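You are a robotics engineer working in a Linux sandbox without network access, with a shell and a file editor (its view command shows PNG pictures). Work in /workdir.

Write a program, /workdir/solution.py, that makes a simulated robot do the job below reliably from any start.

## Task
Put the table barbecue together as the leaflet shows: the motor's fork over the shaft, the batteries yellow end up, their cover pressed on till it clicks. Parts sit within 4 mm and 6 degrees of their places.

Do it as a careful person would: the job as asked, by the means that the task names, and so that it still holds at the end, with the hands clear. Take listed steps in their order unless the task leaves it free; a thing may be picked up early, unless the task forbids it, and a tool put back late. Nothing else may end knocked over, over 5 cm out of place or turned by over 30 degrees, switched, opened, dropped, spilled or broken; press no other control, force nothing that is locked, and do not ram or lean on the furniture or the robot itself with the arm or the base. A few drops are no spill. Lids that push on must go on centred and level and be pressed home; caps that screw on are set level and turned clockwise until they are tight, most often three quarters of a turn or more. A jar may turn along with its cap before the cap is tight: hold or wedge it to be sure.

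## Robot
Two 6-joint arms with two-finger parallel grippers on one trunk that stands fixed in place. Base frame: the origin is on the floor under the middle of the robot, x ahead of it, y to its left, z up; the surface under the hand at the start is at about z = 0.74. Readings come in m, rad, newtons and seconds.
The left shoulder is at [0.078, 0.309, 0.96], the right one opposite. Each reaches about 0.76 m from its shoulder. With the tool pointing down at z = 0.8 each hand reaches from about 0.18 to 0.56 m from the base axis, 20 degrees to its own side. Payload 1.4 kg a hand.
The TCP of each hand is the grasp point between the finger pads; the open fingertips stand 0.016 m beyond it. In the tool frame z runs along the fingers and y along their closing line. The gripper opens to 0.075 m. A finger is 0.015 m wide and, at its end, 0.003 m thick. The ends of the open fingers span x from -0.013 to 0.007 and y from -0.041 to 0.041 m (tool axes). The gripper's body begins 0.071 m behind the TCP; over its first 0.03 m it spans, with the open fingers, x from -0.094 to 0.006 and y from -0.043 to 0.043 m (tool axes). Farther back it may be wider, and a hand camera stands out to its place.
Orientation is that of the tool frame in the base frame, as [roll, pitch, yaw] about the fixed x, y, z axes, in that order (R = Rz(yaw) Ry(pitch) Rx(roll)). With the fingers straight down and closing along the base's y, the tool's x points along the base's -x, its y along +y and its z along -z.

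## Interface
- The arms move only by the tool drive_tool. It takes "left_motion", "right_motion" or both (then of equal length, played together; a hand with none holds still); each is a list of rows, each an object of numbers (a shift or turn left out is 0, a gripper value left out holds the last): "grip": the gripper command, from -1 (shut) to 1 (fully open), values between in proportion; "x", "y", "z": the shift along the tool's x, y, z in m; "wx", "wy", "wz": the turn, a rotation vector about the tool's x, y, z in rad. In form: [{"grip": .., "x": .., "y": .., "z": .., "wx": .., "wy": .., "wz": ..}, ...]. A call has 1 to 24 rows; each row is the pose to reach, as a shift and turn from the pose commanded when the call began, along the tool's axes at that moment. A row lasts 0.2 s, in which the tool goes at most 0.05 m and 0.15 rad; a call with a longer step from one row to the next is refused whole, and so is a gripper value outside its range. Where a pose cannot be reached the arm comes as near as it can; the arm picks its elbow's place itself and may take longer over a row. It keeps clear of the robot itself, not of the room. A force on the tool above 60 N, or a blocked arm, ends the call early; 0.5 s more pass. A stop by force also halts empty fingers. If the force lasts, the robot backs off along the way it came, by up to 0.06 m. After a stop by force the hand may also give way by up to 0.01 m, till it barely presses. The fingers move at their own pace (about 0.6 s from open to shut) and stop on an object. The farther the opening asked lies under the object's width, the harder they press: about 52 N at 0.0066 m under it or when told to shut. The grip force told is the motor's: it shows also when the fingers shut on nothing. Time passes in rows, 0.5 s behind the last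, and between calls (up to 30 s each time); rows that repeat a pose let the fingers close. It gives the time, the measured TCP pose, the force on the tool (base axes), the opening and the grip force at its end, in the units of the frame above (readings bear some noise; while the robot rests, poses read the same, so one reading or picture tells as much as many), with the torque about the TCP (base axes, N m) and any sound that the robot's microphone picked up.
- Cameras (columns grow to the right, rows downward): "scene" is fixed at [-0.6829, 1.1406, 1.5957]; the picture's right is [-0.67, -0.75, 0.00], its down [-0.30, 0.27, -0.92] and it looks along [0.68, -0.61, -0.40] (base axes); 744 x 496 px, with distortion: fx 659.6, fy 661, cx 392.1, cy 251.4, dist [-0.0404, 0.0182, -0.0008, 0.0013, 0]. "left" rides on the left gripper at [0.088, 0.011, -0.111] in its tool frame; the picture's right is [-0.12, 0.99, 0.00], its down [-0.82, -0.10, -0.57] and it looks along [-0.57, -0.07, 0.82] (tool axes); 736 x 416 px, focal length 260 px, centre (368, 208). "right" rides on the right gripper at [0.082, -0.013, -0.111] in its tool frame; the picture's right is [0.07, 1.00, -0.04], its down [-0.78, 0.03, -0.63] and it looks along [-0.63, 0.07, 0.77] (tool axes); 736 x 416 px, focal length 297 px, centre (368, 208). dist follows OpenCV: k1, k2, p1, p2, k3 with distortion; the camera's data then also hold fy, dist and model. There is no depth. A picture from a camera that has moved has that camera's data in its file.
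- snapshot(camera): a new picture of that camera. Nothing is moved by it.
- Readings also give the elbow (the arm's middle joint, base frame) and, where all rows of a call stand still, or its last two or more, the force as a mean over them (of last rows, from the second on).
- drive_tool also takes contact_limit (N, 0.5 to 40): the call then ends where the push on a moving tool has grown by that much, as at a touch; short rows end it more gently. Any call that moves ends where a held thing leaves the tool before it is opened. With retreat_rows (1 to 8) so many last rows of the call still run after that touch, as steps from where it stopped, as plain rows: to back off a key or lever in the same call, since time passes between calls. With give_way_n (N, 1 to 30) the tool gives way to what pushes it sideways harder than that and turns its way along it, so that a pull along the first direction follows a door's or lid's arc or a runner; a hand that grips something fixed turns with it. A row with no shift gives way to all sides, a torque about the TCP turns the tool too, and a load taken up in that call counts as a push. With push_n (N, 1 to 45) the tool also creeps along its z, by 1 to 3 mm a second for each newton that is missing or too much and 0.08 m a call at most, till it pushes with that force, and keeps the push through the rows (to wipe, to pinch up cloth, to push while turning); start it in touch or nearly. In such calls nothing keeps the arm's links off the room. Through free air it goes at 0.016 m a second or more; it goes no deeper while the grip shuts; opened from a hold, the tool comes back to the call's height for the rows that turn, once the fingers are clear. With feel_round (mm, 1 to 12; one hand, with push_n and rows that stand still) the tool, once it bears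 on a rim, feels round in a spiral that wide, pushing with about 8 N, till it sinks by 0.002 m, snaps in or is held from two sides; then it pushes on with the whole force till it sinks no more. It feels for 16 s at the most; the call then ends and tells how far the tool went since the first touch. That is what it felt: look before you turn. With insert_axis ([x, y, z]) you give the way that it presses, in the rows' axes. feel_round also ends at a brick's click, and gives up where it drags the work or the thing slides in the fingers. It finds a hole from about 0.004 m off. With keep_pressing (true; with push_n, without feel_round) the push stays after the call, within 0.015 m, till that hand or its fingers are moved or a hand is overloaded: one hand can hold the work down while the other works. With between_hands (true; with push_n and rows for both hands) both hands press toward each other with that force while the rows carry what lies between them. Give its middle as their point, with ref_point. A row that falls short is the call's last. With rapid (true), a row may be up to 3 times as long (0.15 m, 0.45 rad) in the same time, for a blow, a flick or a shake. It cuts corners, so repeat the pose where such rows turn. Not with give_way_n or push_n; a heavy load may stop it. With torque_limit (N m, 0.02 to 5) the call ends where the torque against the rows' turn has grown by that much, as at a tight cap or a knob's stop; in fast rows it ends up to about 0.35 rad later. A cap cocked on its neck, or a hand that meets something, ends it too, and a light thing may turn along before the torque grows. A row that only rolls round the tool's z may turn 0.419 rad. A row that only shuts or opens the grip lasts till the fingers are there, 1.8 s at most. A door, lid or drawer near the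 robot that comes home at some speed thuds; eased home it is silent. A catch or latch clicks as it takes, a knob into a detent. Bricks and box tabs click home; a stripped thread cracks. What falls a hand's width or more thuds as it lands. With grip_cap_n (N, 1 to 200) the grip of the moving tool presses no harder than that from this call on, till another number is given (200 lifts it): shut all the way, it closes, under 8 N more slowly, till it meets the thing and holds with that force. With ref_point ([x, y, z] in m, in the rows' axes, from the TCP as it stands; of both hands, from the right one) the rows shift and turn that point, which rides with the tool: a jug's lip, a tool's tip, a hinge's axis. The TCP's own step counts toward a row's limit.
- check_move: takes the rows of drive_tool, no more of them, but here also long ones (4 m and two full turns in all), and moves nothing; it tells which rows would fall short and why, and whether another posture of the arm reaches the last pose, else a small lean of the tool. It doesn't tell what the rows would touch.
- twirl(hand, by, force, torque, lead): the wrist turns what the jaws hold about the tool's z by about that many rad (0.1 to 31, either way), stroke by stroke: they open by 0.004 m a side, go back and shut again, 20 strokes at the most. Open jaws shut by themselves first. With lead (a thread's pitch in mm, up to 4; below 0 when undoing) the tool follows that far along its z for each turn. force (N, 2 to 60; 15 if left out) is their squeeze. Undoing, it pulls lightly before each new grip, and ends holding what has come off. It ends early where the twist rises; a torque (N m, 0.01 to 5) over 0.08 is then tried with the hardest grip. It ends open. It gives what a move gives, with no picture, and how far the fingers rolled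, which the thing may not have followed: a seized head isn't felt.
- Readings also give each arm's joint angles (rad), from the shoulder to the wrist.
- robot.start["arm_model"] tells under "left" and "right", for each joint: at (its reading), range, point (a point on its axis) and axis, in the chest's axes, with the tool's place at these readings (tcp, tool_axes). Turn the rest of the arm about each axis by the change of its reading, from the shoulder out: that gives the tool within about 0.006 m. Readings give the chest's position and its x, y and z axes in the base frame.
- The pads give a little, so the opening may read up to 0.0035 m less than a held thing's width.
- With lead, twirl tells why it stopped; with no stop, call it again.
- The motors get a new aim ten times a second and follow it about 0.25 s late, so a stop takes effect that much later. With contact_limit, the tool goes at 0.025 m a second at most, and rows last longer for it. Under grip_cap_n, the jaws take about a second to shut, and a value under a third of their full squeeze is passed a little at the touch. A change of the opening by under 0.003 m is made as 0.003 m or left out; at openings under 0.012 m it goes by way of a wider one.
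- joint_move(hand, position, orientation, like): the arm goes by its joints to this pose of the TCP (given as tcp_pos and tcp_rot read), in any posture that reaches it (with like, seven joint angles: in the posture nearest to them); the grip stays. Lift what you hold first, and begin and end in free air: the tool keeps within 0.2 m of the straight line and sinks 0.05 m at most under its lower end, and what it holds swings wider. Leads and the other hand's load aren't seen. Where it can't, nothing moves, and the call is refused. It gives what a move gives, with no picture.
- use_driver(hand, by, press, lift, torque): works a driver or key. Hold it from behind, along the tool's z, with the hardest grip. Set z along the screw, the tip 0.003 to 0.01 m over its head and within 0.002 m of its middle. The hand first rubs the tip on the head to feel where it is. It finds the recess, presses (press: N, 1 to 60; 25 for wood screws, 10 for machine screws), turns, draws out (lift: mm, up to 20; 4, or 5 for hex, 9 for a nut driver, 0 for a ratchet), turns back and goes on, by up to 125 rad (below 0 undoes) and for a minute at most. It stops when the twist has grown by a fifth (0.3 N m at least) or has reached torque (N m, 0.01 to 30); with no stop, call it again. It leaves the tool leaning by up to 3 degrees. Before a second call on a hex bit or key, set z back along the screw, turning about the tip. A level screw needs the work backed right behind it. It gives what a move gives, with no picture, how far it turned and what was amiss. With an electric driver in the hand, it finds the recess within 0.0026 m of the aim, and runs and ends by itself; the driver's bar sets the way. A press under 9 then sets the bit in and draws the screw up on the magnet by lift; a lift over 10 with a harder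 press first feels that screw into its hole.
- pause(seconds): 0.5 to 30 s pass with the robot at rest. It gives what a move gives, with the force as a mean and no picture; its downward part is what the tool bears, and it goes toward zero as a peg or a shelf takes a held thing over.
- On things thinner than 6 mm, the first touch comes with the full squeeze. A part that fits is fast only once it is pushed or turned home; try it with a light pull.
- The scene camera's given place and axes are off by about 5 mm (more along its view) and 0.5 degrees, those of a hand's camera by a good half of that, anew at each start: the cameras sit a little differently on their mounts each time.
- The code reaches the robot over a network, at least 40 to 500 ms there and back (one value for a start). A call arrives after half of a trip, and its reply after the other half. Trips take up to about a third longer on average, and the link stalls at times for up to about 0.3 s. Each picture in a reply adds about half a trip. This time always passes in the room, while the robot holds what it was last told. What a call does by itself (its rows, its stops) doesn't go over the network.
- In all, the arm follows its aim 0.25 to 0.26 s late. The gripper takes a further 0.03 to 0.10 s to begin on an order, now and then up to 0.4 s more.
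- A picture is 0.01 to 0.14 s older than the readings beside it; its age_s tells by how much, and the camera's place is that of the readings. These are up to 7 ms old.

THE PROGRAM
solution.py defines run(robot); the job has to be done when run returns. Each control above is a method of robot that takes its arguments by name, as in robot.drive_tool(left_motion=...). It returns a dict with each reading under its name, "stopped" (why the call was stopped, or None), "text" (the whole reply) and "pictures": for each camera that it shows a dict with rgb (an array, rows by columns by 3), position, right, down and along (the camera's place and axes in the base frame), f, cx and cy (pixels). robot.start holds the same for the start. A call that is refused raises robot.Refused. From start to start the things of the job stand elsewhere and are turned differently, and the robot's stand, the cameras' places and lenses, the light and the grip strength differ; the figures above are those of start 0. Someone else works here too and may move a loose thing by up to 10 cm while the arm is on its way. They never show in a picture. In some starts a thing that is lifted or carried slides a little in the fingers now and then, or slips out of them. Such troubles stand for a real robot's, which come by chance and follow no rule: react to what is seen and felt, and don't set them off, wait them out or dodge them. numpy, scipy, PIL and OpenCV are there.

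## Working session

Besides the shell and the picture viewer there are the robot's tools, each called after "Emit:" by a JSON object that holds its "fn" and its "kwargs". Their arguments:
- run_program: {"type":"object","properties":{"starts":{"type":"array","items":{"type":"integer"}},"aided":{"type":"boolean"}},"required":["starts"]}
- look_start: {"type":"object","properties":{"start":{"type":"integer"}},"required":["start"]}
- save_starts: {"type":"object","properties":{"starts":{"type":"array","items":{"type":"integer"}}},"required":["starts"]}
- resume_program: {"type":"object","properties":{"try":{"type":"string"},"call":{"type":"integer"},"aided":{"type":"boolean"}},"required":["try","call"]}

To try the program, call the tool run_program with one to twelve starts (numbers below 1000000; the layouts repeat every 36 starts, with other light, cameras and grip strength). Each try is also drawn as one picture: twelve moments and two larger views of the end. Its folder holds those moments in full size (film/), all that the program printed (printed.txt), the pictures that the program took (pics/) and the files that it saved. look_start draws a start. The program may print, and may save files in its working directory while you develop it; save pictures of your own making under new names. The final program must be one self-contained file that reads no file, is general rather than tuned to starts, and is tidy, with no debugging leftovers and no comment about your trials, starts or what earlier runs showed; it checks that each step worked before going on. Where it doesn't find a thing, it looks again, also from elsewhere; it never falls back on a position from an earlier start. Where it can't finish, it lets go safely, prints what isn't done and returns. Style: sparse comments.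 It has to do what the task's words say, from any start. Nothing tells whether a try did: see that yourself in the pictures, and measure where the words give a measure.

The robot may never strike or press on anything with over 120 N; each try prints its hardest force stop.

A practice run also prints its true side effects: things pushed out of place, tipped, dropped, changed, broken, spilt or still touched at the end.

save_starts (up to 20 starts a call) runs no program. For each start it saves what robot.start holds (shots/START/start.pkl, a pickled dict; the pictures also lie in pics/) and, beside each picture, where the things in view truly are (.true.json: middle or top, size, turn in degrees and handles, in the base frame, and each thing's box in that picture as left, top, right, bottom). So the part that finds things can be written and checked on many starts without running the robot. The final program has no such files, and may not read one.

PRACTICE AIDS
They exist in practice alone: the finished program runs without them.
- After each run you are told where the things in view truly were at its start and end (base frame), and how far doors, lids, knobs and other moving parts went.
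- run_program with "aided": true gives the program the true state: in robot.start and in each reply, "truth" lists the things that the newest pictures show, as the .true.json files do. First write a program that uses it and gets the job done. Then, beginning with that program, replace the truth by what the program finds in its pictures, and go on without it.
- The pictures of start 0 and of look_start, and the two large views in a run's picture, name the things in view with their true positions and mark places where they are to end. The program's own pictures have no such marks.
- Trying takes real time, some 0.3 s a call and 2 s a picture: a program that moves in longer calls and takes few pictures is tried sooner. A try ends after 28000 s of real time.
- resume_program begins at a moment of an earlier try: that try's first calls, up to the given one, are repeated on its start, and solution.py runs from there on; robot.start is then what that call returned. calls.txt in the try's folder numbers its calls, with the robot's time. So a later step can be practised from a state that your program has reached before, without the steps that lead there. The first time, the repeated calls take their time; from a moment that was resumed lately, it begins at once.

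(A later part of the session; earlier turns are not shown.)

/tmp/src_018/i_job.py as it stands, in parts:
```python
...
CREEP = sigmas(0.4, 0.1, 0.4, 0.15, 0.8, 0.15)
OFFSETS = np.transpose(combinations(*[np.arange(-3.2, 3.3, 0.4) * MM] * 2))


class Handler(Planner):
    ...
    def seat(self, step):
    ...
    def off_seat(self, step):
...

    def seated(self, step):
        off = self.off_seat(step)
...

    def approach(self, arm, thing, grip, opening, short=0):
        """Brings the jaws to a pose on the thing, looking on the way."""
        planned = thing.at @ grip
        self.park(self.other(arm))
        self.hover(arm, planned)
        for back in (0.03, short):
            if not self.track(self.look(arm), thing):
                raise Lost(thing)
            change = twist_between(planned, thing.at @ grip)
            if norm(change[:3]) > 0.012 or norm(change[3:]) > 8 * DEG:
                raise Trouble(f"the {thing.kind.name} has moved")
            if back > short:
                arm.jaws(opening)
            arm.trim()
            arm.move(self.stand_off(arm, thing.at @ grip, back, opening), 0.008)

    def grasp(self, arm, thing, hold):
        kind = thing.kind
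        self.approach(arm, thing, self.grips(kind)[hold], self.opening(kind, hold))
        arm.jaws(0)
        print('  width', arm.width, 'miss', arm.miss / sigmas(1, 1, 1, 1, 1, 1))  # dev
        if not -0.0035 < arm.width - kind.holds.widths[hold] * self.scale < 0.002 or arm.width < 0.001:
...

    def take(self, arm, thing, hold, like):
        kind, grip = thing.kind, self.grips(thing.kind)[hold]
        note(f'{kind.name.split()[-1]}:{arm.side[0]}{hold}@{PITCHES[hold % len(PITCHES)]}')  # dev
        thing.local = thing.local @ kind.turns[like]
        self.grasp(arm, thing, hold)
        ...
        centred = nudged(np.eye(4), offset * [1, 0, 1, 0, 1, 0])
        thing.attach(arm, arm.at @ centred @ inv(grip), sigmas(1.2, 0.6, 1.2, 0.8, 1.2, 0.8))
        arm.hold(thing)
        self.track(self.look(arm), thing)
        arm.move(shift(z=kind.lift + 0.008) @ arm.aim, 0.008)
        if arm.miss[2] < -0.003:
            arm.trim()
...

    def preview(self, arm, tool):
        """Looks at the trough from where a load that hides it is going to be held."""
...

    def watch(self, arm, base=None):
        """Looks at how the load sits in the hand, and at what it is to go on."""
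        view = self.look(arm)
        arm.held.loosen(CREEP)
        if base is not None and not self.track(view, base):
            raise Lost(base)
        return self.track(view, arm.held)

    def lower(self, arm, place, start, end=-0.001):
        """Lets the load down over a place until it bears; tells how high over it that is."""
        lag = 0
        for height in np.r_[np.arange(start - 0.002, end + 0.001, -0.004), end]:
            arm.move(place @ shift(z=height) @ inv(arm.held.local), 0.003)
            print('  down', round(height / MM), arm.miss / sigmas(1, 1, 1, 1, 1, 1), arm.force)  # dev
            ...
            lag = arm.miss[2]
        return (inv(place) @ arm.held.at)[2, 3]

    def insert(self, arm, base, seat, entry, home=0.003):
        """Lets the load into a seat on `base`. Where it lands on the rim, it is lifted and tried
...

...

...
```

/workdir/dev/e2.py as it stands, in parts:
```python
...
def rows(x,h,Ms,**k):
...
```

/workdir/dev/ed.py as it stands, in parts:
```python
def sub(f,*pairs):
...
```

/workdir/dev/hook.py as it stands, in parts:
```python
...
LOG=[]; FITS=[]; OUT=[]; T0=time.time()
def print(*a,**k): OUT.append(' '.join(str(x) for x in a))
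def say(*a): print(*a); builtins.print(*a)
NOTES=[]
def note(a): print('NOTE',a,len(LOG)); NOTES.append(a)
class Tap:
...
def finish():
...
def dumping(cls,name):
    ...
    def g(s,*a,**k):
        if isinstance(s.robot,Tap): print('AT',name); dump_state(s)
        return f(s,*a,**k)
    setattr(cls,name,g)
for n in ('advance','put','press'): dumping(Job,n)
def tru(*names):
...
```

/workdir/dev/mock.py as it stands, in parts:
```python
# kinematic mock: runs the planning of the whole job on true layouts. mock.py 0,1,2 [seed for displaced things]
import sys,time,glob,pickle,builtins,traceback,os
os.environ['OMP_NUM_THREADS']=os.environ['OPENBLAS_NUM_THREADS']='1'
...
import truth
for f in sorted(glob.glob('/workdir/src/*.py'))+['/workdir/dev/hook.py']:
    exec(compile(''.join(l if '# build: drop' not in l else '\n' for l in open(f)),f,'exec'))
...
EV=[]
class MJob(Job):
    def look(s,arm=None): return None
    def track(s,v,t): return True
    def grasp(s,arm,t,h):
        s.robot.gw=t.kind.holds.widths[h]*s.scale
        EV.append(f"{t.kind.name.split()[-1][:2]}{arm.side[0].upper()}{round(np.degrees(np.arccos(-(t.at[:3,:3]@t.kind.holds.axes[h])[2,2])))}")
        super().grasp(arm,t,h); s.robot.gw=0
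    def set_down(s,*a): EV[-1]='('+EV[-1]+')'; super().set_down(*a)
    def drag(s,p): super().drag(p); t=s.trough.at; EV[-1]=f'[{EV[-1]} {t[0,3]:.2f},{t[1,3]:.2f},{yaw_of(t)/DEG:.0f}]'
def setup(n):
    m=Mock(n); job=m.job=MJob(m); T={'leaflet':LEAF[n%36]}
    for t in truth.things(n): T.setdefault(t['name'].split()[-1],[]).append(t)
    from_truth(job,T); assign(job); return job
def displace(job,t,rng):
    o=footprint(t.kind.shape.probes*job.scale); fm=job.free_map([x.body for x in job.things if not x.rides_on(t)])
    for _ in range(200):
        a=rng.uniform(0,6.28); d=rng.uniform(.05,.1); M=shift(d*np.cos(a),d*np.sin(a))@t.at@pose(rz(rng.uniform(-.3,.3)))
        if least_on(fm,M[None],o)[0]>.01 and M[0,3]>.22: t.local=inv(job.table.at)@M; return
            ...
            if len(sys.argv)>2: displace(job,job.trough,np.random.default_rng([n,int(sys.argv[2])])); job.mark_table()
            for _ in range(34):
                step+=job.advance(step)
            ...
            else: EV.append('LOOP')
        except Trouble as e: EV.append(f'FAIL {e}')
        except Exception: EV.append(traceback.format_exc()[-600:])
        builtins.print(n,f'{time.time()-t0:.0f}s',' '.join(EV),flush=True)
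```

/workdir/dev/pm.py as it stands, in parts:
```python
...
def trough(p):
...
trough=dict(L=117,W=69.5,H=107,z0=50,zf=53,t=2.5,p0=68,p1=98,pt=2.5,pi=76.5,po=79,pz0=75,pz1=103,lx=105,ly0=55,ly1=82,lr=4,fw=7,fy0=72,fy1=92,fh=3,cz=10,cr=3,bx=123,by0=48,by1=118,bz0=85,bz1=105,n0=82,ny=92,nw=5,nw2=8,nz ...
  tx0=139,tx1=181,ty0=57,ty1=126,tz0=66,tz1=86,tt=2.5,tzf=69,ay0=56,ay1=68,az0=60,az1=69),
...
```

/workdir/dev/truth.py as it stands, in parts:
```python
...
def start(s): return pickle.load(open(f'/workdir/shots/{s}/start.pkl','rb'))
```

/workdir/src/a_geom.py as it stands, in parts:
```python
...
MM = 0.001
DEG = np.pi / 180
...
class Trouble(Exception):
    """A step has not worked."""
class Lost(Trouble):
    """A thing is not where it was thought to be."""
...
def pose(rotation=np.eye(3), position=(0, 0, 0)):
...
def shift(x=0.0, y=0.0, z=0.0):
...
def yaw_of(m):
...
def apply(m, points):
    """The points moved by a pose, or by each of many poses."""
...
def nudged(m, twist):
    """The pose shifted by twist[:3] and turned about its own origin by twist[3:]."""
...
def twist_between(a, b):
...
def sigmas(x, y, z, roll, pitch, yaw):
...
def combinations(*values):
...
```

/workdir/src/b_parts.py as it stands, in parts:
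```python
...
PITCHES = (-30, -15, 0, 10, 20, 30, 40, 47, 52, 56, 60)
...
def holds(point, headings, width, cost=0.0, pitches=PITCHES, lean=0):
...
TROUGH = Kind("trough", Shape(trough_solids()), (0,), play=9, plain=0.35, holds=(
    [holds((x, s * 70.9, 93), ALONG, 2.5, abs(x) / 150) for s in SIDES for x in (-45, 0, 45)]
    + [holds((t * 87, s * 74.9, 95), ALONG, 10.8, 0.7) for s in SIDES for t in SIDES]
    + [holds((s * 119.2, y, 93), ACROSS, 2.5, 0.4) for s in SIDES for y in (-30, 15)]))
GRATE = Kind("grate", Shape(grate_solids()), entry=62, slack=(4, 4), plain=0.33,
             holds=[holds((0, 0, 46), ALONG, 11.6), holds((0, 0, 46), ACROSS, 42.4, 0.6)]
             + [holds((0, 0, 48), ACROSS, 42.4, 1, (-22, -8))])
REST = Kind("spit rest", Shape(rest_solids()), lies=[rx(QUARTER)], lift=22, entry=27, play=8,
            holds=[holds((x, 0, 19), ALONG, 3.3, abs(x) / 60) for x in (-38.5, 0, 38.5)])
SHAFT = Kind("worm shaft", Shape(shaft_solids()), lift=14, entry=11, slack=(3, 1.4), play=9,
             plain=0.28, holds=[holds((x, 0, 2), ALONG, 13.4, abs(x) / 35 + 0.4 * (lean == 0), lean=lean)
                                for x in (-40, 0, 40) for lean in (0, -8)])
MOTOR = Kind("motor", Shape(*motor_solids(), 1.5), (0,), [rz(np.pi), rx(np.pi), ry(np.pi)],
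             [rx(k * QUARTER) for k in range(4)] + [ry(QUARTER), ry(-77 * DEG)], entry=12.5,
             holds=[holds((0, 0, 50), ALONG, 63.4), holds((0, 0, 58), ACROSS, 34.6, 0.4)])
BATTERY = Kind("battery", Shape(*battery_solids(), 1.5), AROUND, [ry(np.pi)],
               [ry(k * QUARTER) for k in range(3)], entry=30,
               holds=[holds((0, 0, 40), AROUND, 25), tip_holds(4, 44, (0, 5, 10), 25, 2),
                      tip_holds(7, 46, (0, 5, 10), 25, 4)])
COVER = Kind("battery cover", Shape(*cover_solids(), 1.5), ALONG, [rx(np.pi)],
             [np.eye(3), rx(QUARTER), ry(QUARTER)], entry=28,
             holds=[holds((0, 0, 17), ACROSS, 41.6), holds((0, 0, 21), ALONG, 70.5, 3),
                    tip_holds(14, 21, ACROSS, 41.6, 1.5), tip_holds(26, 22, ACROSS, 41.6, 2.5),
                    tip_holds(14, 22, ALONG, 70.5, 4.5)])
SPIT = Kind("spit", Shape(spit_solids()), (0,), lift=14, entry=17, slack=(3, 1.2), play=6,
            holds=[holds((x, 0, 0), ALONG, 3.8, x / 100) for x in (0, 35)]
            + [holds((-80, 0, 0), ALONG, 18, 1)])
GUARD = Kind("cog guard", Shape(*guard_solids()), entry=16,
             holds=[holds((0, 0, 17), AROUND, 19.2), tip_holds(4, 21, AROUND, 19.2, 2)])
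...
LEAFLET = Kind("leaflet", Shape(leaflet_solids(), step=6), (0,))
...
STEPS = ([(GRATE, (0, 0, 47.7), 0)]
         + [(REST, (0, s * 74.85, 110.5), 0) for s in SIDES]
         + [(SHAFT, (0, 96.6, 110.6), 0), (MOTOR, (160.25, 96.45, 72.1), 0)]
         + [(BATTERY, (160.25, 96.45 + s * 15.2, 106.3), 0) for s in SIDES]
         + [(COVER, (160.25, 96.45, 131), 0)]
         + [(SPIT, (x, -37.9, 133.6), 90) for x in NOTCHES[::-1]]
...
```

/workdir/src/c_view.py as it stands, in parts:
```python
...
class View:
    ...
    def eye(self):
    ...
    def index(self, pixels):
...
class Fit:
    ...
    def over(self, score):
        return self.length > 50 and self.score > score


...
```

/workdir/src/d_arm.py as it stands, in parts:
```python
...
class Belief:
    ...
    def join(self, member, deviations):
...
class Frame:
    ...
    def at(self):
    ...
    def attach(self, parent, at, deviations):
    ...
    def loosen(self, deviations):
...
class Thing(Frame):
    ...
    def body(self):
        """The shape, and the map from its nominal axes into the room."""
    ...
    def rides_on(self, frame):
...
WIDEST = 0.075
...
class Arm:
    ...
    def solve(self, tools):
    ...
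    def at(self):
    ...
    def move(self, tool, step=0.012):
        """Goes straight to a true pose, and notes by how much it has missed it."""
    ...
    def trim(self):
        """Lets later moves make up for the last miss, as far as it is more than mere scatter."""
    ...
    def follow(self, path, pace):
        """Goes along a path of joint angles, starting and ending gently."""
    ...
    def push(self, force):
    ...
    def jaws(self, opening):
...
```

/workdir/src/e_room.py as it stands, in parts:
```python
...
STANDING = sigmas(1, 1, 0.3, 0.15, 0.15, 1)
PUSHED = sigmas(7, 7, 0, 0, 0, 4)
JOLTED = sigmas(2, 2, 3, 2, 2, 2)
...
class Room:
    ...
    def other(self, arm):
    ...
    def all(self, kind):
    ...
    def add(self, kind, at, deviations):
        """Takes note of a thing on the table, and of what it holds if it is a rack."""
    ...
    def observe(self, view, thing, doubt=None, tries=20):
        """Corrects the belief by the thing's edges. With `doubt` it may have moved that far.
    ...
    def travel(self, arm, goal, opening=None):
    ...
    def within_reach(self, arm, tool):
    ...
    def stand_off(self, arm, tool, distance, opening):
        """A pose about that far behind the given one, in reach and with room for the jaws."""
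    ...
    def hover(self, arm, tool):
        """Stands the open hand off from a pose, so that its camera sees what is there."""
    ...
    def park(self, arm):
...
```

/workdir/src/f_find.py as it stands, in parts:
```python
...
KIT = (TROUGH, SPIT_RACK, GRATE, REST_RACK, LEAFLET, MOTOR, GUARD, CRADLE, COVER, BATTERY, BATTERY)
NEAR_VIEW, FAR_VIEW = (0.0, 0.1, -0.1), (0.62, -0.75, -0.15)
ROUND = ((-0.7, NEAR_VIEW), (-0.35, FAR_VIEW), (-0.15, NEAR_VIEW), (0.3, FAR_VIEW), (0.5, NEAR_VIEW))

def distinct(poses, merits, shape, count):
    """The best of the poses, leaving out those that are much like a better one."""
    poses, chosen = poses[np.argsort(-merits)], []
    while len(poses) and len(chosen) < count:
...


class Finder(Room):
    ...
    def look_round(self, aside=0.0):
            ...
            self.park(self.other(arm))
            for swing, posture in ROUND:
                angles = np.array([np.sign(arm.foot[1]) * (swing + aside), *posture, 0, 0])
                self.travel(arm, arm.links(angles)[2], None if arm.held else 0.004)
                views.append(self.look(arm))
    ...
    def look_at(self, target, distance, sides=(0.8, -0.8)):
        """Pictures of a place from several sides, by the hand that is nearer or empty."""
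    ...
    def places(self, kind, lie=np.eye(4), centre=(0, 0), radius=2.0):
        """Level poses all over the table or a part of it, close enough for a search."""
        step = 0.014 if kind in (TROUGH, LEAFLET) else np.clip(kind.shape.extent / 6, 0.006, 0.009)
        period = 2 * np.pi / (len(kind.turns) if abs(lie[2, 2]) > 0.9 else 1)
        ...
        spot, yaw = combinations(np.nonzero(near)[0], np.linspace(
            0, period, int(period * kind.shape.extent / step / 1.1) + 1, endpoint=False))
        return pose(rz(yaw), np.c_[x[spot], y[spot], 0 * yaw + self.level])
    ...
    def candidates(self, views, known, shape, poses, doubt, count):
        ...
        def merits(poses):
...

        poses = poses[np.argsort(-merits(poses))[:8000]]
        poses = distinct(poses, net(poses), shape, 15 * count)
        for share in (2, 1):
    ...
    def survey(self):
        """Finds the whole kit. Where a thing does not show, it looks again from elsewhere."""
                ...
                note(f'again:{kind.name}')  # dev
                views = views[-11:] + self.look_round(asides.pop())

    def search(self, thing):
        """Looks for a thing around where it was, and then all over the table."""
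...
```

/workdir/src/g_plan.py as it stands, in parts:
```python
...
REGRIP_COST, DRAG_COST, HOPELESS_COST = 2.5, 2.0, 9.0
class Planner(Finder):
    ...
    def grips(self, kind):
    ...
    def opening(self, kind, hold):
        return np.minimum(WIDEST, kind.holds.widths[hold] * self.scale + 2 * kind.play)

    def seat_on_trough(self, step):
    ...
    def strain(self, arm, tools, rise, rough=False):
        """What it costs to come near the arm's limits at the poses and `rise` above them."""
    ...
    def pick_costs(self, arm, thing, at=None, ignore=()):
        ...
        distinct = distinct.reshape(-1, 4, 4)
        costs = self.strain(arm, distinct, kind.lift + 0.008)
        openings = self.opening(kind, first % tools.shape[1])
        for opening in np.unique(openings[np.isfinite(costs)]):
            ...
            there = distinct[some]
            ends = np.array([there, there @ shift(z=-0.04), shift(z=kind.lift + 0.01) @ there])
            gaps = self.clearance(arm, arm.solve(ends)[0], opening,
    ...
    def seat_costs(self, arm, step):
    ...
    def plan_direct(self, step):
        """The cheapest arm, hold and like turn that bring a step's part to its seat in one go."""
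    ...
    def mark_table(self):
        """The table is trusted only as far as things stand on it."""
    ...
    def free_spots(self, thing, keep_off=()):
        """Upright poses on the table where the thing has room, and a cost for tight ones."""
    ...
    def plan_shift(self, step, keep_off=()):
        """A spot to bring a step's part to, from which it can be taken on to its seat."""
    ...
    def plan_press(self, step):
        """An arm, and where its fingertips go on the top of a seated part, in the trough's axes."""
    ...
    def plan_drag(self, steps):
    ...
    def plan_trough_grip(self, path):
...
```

View /workdir/view/a.png

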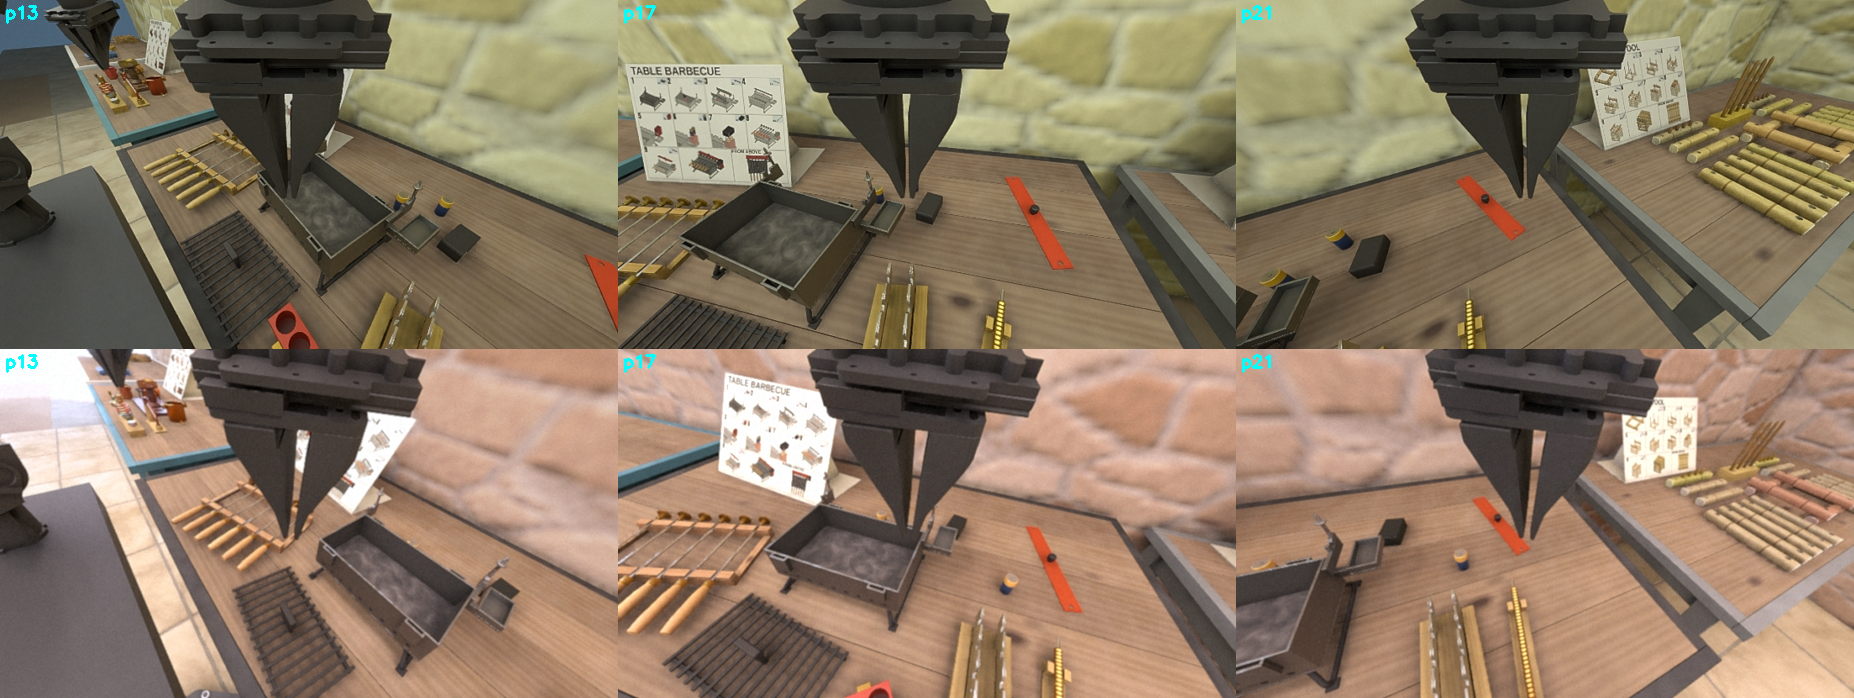

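```bash
cd /workdir && python - <<'E'
import sys; sys.path.insert(0,'dev')
from ed import sub
sub('src/f_find.py',
('NEAR_VIEW, FAR_VIEW =','\n\ndef distinct'),'''LOOKOUTS = np.array([(-0.75, 0.1, -0.1, -0.12, 0, 0), (-0.65, 0.12, -0.1, -0.1, 0, 1.8),
                     (-0.35, 0.62, -0.75, -0.15, 0, 0), (-0.05, -0.03, 0.2, -0.08, 0, 0),
                     (0.3, 0.62, -0.75, -0.15, 0, 0), (0.85, 0.12, -0.1, -0.1, 0, -1.75)])
''',
'''            for swing, posture in ROUND:
                angles = np.array([np.sign(arm.foot[1]) * (swing + aside), *posture, 0, 0])
''','''            mirror = np.sign(arm.foot[1])
            for angles in (LOOKOUTS + [0, 0, 0, 0, 0, aside]) * [mirror, 1, 1, 1, 1, mirror]:
''',
'0.014 if kind in (TROUGH, LEAFLET) else np.clip(kind.shape.extent / 6, 0.006, 0.009)','np.interp(kind.shape.extent, (0.03, 0.15, 0.2), (0.006, 0.012, 0.016))',
'/ step / 1.1)','/ step / 1.2)',
'''        poses = poses[np.argsort(-merits(poses))[:8000]]
''','''        rough = np.concatenate([merits(some) for some in np.array_split(poses, len(poses) // 10 ** 5 + 1)])
        poses = poses[np.argsort(-rough)[:8000]]
''','views[-11:]','views[-13:]')

sub('src/g_plan.py',
'''        return np.minimum(WIDEST, kind.holds.widths[hold] * self.scale + 2 * kind.play)
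''','''        width = kind.holds.widths[hold] * self.scale
        return np.clip(WIDEST, width + 0.009, width + 2 * kind.play)

    def lift(self, thing):
        """How far a part has to be raised to come free."""
        return 0.008 + (thing.kind.entry if thing.rides_on(self.trough) else thing.kind.lift)
''',
'''        costs = self.strain(arm, distinct, kind.lift + 0.008)
''','''        lift = self.lift(thing) if real else 0.018
        costs = self.strain(arm, distinct, lift)
        for tool in thing.tried * real:
            costs += 2 * np.exp(-norm(twist_between(tool, distinct) * np.repeat([50, 4], 3), axis=1) ** 2)
''',
'shift(z=kind.lift + 0.01) @ there','shift(z=lift) @ there')

sub('src/i_job.py',
('    def seated(self, step)','    def grasp('),'''    def approach(self, arm, thing, grip, opening, short=0):
        """Brings the jaws to a pose on the thing, looking on the way."""
        planned = thing.at @ grip
        thing.tried.append(planned)
        self.park(self.other(arm))
        self.hover(arm, planned)
        for back in (0.03, short):
            view = self.look(arm)
            if not self.track(view, thing):
                raise Lost(thing)
            self.mind_twins([view], thing)
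            change = twist_between(planned, thing.at @ grip)
            if norm(change[:3]) > 0.012 or norm(change[3:]) > 8 * DEG:
                thing.tried.pop()
                raise Trouble(f"the {thing.kind.name} has moved")
            if back > short:
                arm.jaws(opening)
            arm.trim()
            arm.move(self.stand_off(arm, thing.at @ grip, back, opening), 0.008)

''',
'''        note(f'{kind.name.split()[-1]}:{arm.side[0]}{hold}@{PITCHES[hold % len(PITCHES)]}')  # dev
''','''        note(f'{kind.name.split()[-1]}:{arm.side[0]}{hold}@{kind.holds.rows[hold, 4]:.0f}')  # dev
''',
'''        thing.attach(arm, arm.at @ centred''','''        lift, self.origin = self.lift(thing), (thing.parent, thing.local)
        thing.attach(arm, arm.at @ centred''',
'''        arm.move(shift(z=kind.lift + 0.008) @ arm.aim, 0.008)''','''        arm.move(shift(z=lift) @ arm.aim, 0.008)''',
('    def watch(','    def lower('),'''    def watch(self, arm, base=None):
        """Looks at how the load sits in the hand, and at what it is to go on."""
        view = self.look(arm)
        arm.held.loosen(CREEP)
        if base is not None and not self.track(view, base):
            base = self.trough if base.rides_on(self.trough) else base
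            fit = self.fit(view, base)
            if fit.length > 150 and fit.score < base.kind.plain:
                raise Lost(base)
        self.track(view, arm.held)

''',
('    def insert(',None),'''    def insert(self, arm, base, seat, entry):
        """Lets the load into a seat on `base`. Where it lands on the rim, it is lifted and tried
        at the likeliest spot that is left."""
        thing, rim = arm.held, entry * self.scale
        stretch = np.maximum(thing.kind.slack / 0.0018, 1)
        chances = np.exp(-0.5 * (norm(OFFSETS, axis=1) / 0.0013) ** 2)

        def tool(aside, height):
            return self.within_reach(arm, base.at @ seat @ shift(*aside, height) @ inv(thing.local))

        def off():
            return twist_between(np.eye(4), inv(base.at @ seat) @ thing.at)

        self.travel(arm, tool((0, 0), rim + 0.02))
        for attempt in range(16):
            aside = OFFSETS[chances.argmax()] * stretch
            for height in (0.012, 0.007, 0.003)[attempt > 0:]:
                if attempt % 2 == 0 and height > 0.003:
                    self.watch(arm, base)
                if attempt == 0 or height == 0.003:
                    arm.trim()
                arm.move(tool(aside, rim + height), 0.004)
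                print('  over', aside / MM, off() / sigmas(1, 1, 1, 1, 1, 1), 'miss', arm.miss / sigmas(1, 1, 1, 1, 1, 1), arm.force)  # dev
            chances *= 1 - 0.8 * np.exp(-0.5 * (norm(OFFSETS - off()[:2] / stretch, axis=1) / 0.0006) ** 2)
            height = self.lower(arm, base.at @ seat @ shift(*aside), rim)
            if height < 0.004:
                self.watch(arm, base)
                print('  lowered', (off() / sigmas(1, 1, 1, 1, 1, 1)).round(1))  # dev
                if off()[2] < 0.004 and norm(off()[3:]) < 4 * DEG:
                    return
            note('x')  # dev
            rim = max(rim, min(height, entry * self.scale + 0.004))
            arm.move(tool(aside, rim + 0.012), 0.008)
        raise Trouble(f"the {thing.kind.name} does not go into its seat")

    def centre(self, arm, step):
        """Shifts a load that has much play in its seat to the middle of it."""
        for _ in range(3):
            if norm(self.off_seat(step)[:2]) < 0.001:
                break
            note('c')  # dev
            arm.move(self.seat(step) @ shift(z=0.006) @ inv(arm.held.local), 0.003)
            arm.trim()
            self.lower(arm, self.seat(step), 0.005, 0)
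            self.watch(arm, self.base(step))
            print('  centred', self.off_seat(step) / sigmas(1, 1, 1, 1, 1, 1))  # dev

    def release(self, arm, thing, parent, place, deviations):
        """Opens the jaws a little and draws them away. The thing rests level with the place."""
        arm.held, thing.fallen = None, parent is self.table and place[2, 2] < 0.9
        thing.attach(parent, nudged(place, twist_between(place, thing.at) * (PUSHED > 0)), deviations)
        arm.jaws(arm.width + 0.008)
        self.withdraw(arm)

    def withdraw(self, arm):
        tool = arm.at
        arm.move(self.within_reach(arm, shift(z=0.028) @ tool), 0.008)
        self.hover(arm, tool)

    def suppose_seated(self, step):
        thing, slack = self.parts[step], self.parts[step].kind.slack
        off = self.off_seat(step)[:2].clip(-slack / 2, slack / 2)
        thing.attach(self.base(step), self.seat(step) @ shift(*off),
                     sigmas(*(0.6 * slack / MM), 0.5, 0.4, 0.3, 0.6))

    def looks_seated(self, views, step):
        """Whether the pictures show a part in its seat; None if they cannot show it."""
        self.suppose_seated(step)
        seen = [self.track(view, self.parts[step]) for view in views]
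        off = self.off_seat(step)
        print('  end', self.parts[step].kind.name, seen, (off / sigmas(1, 1, 1, 1, 1, 1)).round(1))  # dev
        if any(one is not None for one in seen):
            return any(seen) and norm(off[:3]) < 0.004 and norm(off[3:]) < 6 * DEG

    def check(self, views, step):
        """Makes sure that a part is in its seat; in doubt, by closer looks from two sides."""
        thing = self.parts[step]
        if self.looks_seated(views, step) is False:
            note('?')  # dev
            views = self.look_at(apply(thing.body[1], thing.kind.shape.middle), 0.2)
            if self.looks_seated(views, step) is False:
                self.done.discard(step)
                if not any(self.observe(view, thing) for view in views):
                    raise Lost(thing)
                raise Trouble(f"the {thing.kind.name} does not sit well")

    def put(self, arm, step):
        thing, base = self.parts[step], self.base(step)
        self.insert(arm, base, inv(base.at) @ self.seat(step), thing.kind.entry)
        if thing.kind is GRATE:
            self.centre(arm, step)
        self.done.add(step)
        self.latched |= thing.kind is COVER and arm.clicked
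        self.release(arm, thing, base, self.seat(step), JOLTED)
        self.check([self.look(arm)], step)
        thing.tried.clear()

    def put_back(self, arm):
        parent, local = self.origin
        note('back')  # dev
        if parent is self.table:
            return self.set_down(arm, parent.at @ local)
        kind = arm.held.kind
        self.insert(arm, parent, local, kind.entry if parent.rides_on(self.trough) else kind.lift)
        self.release(arm, arm.held, parent, parent.at @ local, JOLTED)

    def set_down(self, arm, spot):
        thing = arm.held
        self.travel(arm, self.within_reach(arm, shift(z=0.018) @ spot @ inv(thing.local)))
        self.watch(arm)
        arm.trim()
        self.lower(arm, spot, 0.012)
        self.release(arm, thing, self.table, spot, STANDING)
        if self.track(self.look(arm), thing) is False:
            raise Lost(thing)

    def press(self, step):
        """Presses on a seated part with the fingertips, ever harder, till it clicks."""
        cost, arm, touch = self.plan_press(step)
        self.presses += 1
        if not np.isfinite(cost):
            raise Trouble("no hand can press on the cover")
        self.approach(arm, self.trough, touch, 0.024, 0.008)
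        start, arm.clicked = arm.at, False
        for force in (6, 14, 22, 28, 34, 40, 45, 45):
            arm.push(force)
            print('  press', force, twist_between(start, arm.at) / sigmas(1, 1, 1, 1, 1, 1), arm.force, tru('cover', 'trough'))  # dev
            if arm.clicked or start[2, 3] - arm.at[2, 3] > 0.02:
                break
        self.latched = arm.clicked
        note(f'press{force}{"!" if arm.clicked else "?"}')  # dev
        arm.move(start, 0.003)
        self.withdraw(arm)
        self.check([self.look(arm)], step)

    def drag(self, path):
        plan = self.plan_trough_grip(path)
        if plan is None:
            raise Trouble("no hand can move the trough")
        arm, hold, reach = plan
        note(f'drag:{arm.side[0]}{reach}/{len(path)}>{yaw_of(path[-1]) / DEG:.0f}')  # dev
        self.grasp(arm, self.trough, hold)
        offset, self.shaken = inv(self.trough.at) @ arm.at, bool(self.done)
        self.trough.attach(arm, self.trough.at, STANDING)
        try:
            arm.follow(arm.solve(path[:reach] @ offset)[0], pace=0.2)
            self.trough.tried.clear()
            arm.move(arm.at, 0.004)
        finally:
            self.release(arm, self.trough, self.table, path[reach - 1], STANDING + PUSHED / 2)
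        if not self.track(self.look(arm), self.trough):
            raise Lost(self.trough)


# ---------------------------------------------------------------- the job

COVERED_BY = {GRATE: SPIT, REST: SPIT, SHAFT: MOTOR, MOTOR: BATTERY, BATTERY: COVER, SPIT: GUARD}
COVER_STEP = [kind for kind, _, _ in STEPS].index(COVER)


class Job(Handler):
    def __init__(self, robot):
        super().__init__(robot)
        self.done, self.missing, self.errands = set(), [], []
        self.docked = self.shaken = self.latched = False
        self.presses = self.recentrings = 0

    def take_stock(self):
        self.survey()
        self.trough, self.parts = self.all(TROUGH)[0], []
        for kind, _, _ in STEPS:
            self.parts.append(next(thing for thing in self.all(kind) if thing not in self.parts))
        self.mark_table()

    def carry(self, arm, step, hold, like, errand):
        """Takes up a part. What is to be done with it is tried in turn till the hand is free."""
        self.errands = [errand, self.put_back, self.put_back]
        self.done.discard(step)
        self.take(arm, self.parts[step], hold, like)

    def move_aside(self, step, keep_off=()):
        plan = self.plan_shift(step, keep_off)
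        if plan is not None:
            arm, hold, like, spot = plan
            note('aside')  # dev
            self.carry(arm, step, hold, like, partial(self.set_down, spot=spot))
        return plan is not None

    def bring_trough(self, step):
        """Works toward a place for the trough where the hands reach all its seats, and tells
        whether there was anything to do."""
        path, barring = self.plan_drag([k for k in range(step, len(STEPS) if step else 1)
                                        if k not in self.done])
        if barring:
            swept = [(TROUGH.shape, stand @ pose(np.eye(3) * self.scale)) for stand in path]
            if not self.move_aside(self.parts.index(barring[0]), swept):
                raise Trouble(f"the {barring[0].kind.name} is in the trough's way")
        elif len(path) > 1:
            self.drag(path)
        else:
            self.docked = step > 0
        return bool(barring) or len(path) > 1

    def review(self):
        """Checks the parts that are in place and can still be reached."""
        views = self.look_at(apply(self.trough.body[1], TROUGH.shape.middle), 0.26)
        if not sum(bool(self.track(view, self.trough)) for view in views):
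            raise Lost(self.trough)
        placed = [STEPS[step][0] for step in self.done]
        for step in sorted(self.done):
            if COVERED_BY.get(STEPS[step][0]) not in placed:
                self.check(views, step)
        if SPIT not in placed and norm(self.off_seat(0)[:2]) > 0.0018 and self.recentrings < 3:
            self.recentrings += 1
            self.done.discard(0)
        self.shaken = False

    def advance(self, step):
        """Does the next thing that a step needs."""
        thing = self.parts[step]
        easiest = min(self.seat_costs(arm, step).min() for arm in self.arms)
        if (step and not self.docked or easiest > HOPELESS_COST) and self.bring_trough(step):
            return
        if self.shaken:
            return self.review()
        cost, arm, hold, like = self.plan_direct(step)
        print(' cost', round(cost, 1), round(easiest, 1))  # dev
        if cost > easiest + REGRIP_COST and self.move_aside(step):
            return
        if not np.isfinite(cost):
            raise Trouble(f"no hand can bring the {thing.kind.name} to its seat")
        if thing.kind is GRATE and not thing.rides_on(self.trough):
            self.preview(arm, self.seat(step) @ self.grips(GRATE)[hold])
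        self.carry(arm, step, hold, like, partial(self.put, step=step))

    def recover(self, thing):
        """Finds a thing again. It may have gone with what it rests on, or fallen."""
        base = thing.parent
        if isinstance(base, Thing):
            views = self.look_at(apply(base.body[1], base.kind.shape.middle), 0.32)
            if not sum(bool(self.track(view, base)) for view in views):
                return self.recover(base)
            if sum(bool(self.track(view, thing)) for view in views):
                return
            thing.fallen = True
        if thing.fallen:
            self.done -= {step for step, part in enumerate(self.parts) if part.rides_on(thing)}
        self.search(thing)
        self.shaken |= bool(self.done) and (thing.fallen or thing is self.trough)
        self.docked &= thing is not self.trough

    def act(self):
        """Does the one thing that is most urgent, and tells whether there was any."""
        busy = [arm for arm in self.arms if arm.held]
        if self.missing:
            self.recover(self.missing[-1])
            self.missing.pop()
        elif busy:
            self.errands[0](busy[0])
        elif COVER_STEP in self.done and not self.latched and self.presses < 3:
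            self.press(COVER_STEP)
        elif len(self.done) < len(STEPS):
            self.advance(min(set(range(len(STEPS))) - self.done))
        else:
            return False
        return True

    def take_in(self, trouble):
        """Takes note of what has gone wrong."""
        note(f'[{trouble} #{len(LOG)}]')  # dev
        if not isinstance(trouble, Lost):
            self.errands = self.errands[1:] or [self.let_go]
            return
        thing = trouble.thing
        if thing.parent in self.arms:
            thing.parent.held, thing.fallen = None, True
            thing.attach(self.table, shift(z=self.level - thing.at[2, 3]) @ thing.at, JOLTED)
        self.missing.append(thing)

    def let_go(self, arm):
        """Sets the load down at the nearest free spot of the table that the hand can reach."""
        spots = self.free_spots(arm.held)[0]
        costs = (self.strain(arm, spots @ inv(arm.held.local), 0.02)
                 + 10 * norm(twist_between(arm.held.at, spots) * np.repeat([1, 0.1], 3), axis=1))
        if not np.isfinite(costs).any():
            raise Trouble(f"there is no place for the {arm.held.kind.name}")
        self.set_down(arm, spots[costs.argmin()])

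    def work(self):
        self.take_stock()
        most, idle = 0, 0
        while idle < PATIENCE:
            try:
                if not self.act():
                    return
            except Trouble as trouble:
                self.take_in(trouble)
                idle += 2
            most, idle = max(most, len(self.done)), 0 if len(self.done) > most else idle + 1
        raise Trouble("the job makes no headway")

    def wind_up(self):
        """Frees the hands, draws them back, and says what is left undone."""
        for arm in self.arms:
            for chore in [self.let_go] * bool(arm.held) + [self.park]:
                try:
                    chore(arm)
                except Trouble as trouble:
                    print(f"While clearing up: {trouble}.")
        left = [kind.name for step, (kind, _, _) in enumerate(STEPS) if step not in self.done]
        left += ["the cover's click"] * (not self.latched)
        print(f"Not done: {', '.join(left)}." if left else "The barbecue is put together.")


def run(robot):
    job = Job(robot)
    try:
        job.work()
    except Trouble as trouble:
        print(f"Stopped: {trouble}.")
    job.wind_up()
''',
'''OFFSETS = np.transpose(combinations(*[np.arange(-3.2, 3.3, 0.4) * MM] * 2))
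''','''OFFSETS = np.transpose(combinations(*[np.arange(-3.2, 3.3, 0.4) * MM] * 2))
PATIENCE = 45
''',
'''            arm.move(place @ shift(z=height) @ inv(arm.held.local), 0.003)''','''            arm.move(shift(z=height) @ place @ inv(arm.held.local), 0.003)''',
'''        return (inv(place) @ arm.held.at)[2, 3]''','''        return arm.held.at[2, 3] - place[2, 3]''')
sub('src/c_view.py','return self.length > 50 and self.score > score','return bool(self.length > 50 and self.score > score)')
sub('src/i_job.py','return any(seen) and norm(off[:3]) < 0.004 and norm(off[3:]) < 6 * DEG','return bool(any(seen) and norm(off[:3]) < 0.004 and norm(off[3:]) < 6 * DEG)')
sub('dev/hook.py',"for n in ('advance','put','press'): dumping(Job,n)","dumping(Job,'act')","print('AT',name); ","")
open('dev/r0.py','w').write('''_run=run
def run(robot):
    try: _run(Tap(robot)); NOTES.append(OUT[-1])
    except Exception: say(traceback.format_exc()[-700:])
    finish()
''')
sub('dev/mock.py',
('class MJob','def setup'),'''class MJob(Job):
    def look(s,arm=None): return None
    def track(s,v,t): return True
    def mind_twins(s,v,t): pass
    def take_stock(s): pass
    def take_in(s,e):
        EV.append(f'<{e}>'); super().take_in(e); s.bad=getattr(s,'bad',0)+1
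        if s.bad>2: raise Trouble('')
    def grasp(s,arm,t,h):
        s.robot.gw=t.kind.holds.widths[h]*s.scale
        EV.append(f"{t.kind.name.split()[-1][:2]}{arm.side[0].upper()}{round(np.degrees(np.arccos(-(t.at[:3,:3]@t.kind.holds.axes[h])[2,2].clip(-1,1))))}"+'*'*int(t.kind.holds.rows[h,6]>1.1))
        super().grasp(arm,t,h); s.robot.gw=0
    def set_down(s,*a,**k): super().set_down(*a,**k); EV[-1]='('+EV[-1]+')'
    def drag(s,p):
        super().drag(p); t=s.trough.at; EV[-1]=f'[{EV[-1]} {t[0,3]:.2f},{t[1,3]:.2f},{yaw_of(t)/DEG:.0f}]'
        if 0 in s.done: s.parts[0].local=s.seat_on_trough(0)@shift(.003,.002)
''',
('            for _ in range(34):',"        except Trouble"),'''            job.work()
''',"' '.join(EV),flush","re.sub(r'(sp[LR]\\d+ ){6}','SP ',' '.join(EV)),flush",'import sys,time','import re,sys,time')
E
python dev/mock.py even > /tmp/o1 2>&1 & python dev/mock.py odd > /tmp/o2 2>&1; wait; cat /tmp/o1 /tmp/o2 | sort -n | cut -c1-260
```

```text
0 22s grR47 (moR10) [trR47 0.46,-0.05,-155] grR20 reR20 reR20 shR21 moR30 baR0 baR0 coR40 SP guR20
1 19s grR30 [trR10 0.41,-0.02,-164] grR10 reR10 reR20 shR8 moR0 baR20 (baR52) baR0 coR40 SP guR10
2 19s grR40 [trL0 0.35,0.06,-180] grL0 reR10 reR40 shR8 (moR30) moR15 baR15 baR15 (coR30) coR0* SP guR0
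3 24s grL56 [trL30 0.44,0.05,-170] grL10 reR20 reR40 shR13 moR15 baR0 (baR52) baR0 coR20 SP guR20
4 27s grR52 [trR47 0.66,-0.09,-81] [trR40 0.66,-0.00,-126] [trL47 0.40,0.01,-153] grL10 reR10 reR20 shR13 moR0 baR0 baR40 <no hand can bring the battery cover to its seat> <no hand can bring the battery cover to its seat> <no hand can bring the battery cover t
5 19s grL40 (moR10) [trL0 0.42,-0.00,-150] grR20 reR20 reR20 shR13 moR10 baR0 baR47 coR30 SP guR20
6 14s grL40 [trL20 0.43,0.06,-166] grL10 reR20 reR40 shR13 moR40 baR0 baR40 <no hand can bring the battery cover to its seat> <no hand can bring the battery cover to its seat> <no hand can bring the battery cover to its seat> FAIL 
7 27s grR30 [trR20 0.43,-0.03,-174] grR10 reR10 reR30 shR8 moR0 (baR60) baR0 (baR60) baR0 coR20 SP guR10
8 15s grL40 [trR20 0.43,0.03,-159] grL20 reR20 reR30 shR13 moR0 baR47 baR47 coR20 SP guR20
9 15s grL40 [trR0 0.39,-0.04,-131] grR10 reR10 reR10 shR13 moR10 baR0 baR0 coR30 SP guR20
10 15s grR40 [trL0 0.34,0.05,-113] grL0 reR20 reR10 shR21 moR10 baR0 baR30 coR20 SP guR30
11 15s grR30 [trR0 0.40,-0.04,-101] grR10 reR20 reR0 shR20 moR20 baR30 baR47 coR30 SP guR30
12 15s REACH-0.00 grR40 [trR30 0.41,-0.02,-170] grR10 reR10 reR20 shR8 moR0 baR0 baR30 coR0 SP guR10
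13 22s [trR60 0.58,0.04,-48] grL40 [trL30 0.42,0.01,-165] grL20 reR10 reR30 shR13 moR0 baR20 baR0 (coR54*) coR20 SP guR10
14 16s grR20 [trR0 0.35,-0.05,-94] grR0 reR10 reR0 shR21 moR10 baR20 baR30 (coR40*) coR10 SP guR20
15 18s grR30 [trR0 0.36,-0.05,-103] grR0 reR10 reR0 shR21 moR0 baR47 baR0 (coR47*) coR10 <no hand can bring the spit to its seat> <no hand can bring the spit to its seat> <no hand can bring the spit to its seat> FAIL 
16 19s grR40 [trR30 0.41,-0.03,-108] [trL0 0.40,-0.01,-126] grR10 reR20 reR10 shR21 moR0 baR40 baR0 coR30 SP guR20
17 15s grR10 [trR0 0.36,0.01,-135] grL0 reR10 reR10 shR13 moR0 baR0 baR40 (coR46*) coR0 SP guR10
18 29s grL40 (moL0) [trL10 0.49,0.15,-133] [trL0 0.48,0.08,-160] [trL0 0.44,0.08,-160] grL10 reR30 reR40 shR21 moL10 baR40 baR40 <no hand can bring the battery cover to its seat> <no hand can bring the battery cover to its seat> <no hand can bring the battery 
19 15s grR30 [trR30 0.38,0.07,-174] grL0 reR10 reR40 shR8 moR0 baR0 baR0 coR47 SP guR10
20 26s grR0 [trR0 0.34,-0.16,-95] grR0 reR0 reR0 shR13 moR0 (baR64*) baR0 baR40 coR30 SP guR40
21 20s grL30 [trL20 0.36,0.05,-173] grL0 reR10 reR30 shR8 moR10 baR40 baR0 coR40 SP (guR54*) guR10
22 23s grR10 [trR0 0.33,-0.03,-174] grR0 reR0 reR10 shR8 <no hand can bring the motor to its seat> <no hand can bring the motor to its seat> <no hand can bring the motor to its seat> FAIL 
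23 13s grL30 [trL10 0.37,0.04,-173] grL0 reR10 reR30 shR8 moR10 baR56 baR30 coR0 SP guR0
24 28s grL0 [trL10 0.36,0.10,178] grL0 reR10 reL0 shR8 moR15 baR0 (baL52) baR0 (coR47) coR0* SP guR10
25 38s grL20 (moL0) [trR20 0.34,-0.02,-173] grL10 reR0 reR10 shR8 (moL0) moL15 (baR47) baR0 <no hand can bring the battery to its seat> <no hand can bring the battery to its seat> <no hand can bring the battery to its seat> FAIL 
26 17s grR0 [trR0 0.37,-0.02,-141] grR10 reR10 reR10 shR13 moR0 baR0 baR30 (coR52) coR0 SP guR10
27 16s grL10 (moL0) [trL0 0.36,0.01,-169] grL10 reR20 reR20 shR8 moL0 baR0 baL30 <no hand can bring the battery cover to its seat> <no hand can bring the battery cover to its seat> <no hand can bring the battery cover to its seat> FAIL 
28 14s grR30 [trR20 0.45,-0.01,-166] grR20 reR20 reR30 shR13 moR20 baR0 baR0 coR30 SP guR20
29 13s grL47 [trR30 0.44,0.05,-169] grL20 reR20 reR40 shR13 moR0 baR40 <no hand can bring the battery to its seat> <no hand can bring the battery to its seat> <no hand can bring the battery to its seat> FAIL 
30 26s grR30 (<the right arm finds no free way>) grL30 [trL10 0.34,-0.01,-99] grR0 reR10 reR0 shR21 moR0 baR0 baR0 coR52 SP guR52
31 26s grR30 [trR30 0.54,-0.15,-106] [trR10 0.43,-0.04,-160] grR10 reR10 reR20 shR13 moR0 (baR60) baR0 baR0 (coR47) coR0 SP guR10
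32 24s grL52 [trL40 0.62,0.02,-90] [trL40 0.37,0.02,-171] grL10 reR10 reR20 shR8 (moR40) moR0 baR10 baR0 (coR30*) coR0 SP guR0
33 17s grR30 [trR0 0.39,-0.06,-112] grR10 reR10 reR0 shR21 moR10 baR0 baR47 coR47 SP guR47
34 20s grR30 [trR10 0.35,-0.05,-177] grR0 reR0 reR10 shR8 (moR10) moR0 (baR40) baR0 baR47 (coR20*) coR0* SP guR0
35 43s grR60 (baR30) [trR47 0.65,-0.10,-84] [trR40 0.65,-0.05,-138] [trL47 0.69,-0.01,-174] [trL60 0.40,0.01,-156] grL10 reR10 reR20 shR13 moR15 baR0 baR0 coR40 SP guR10
```

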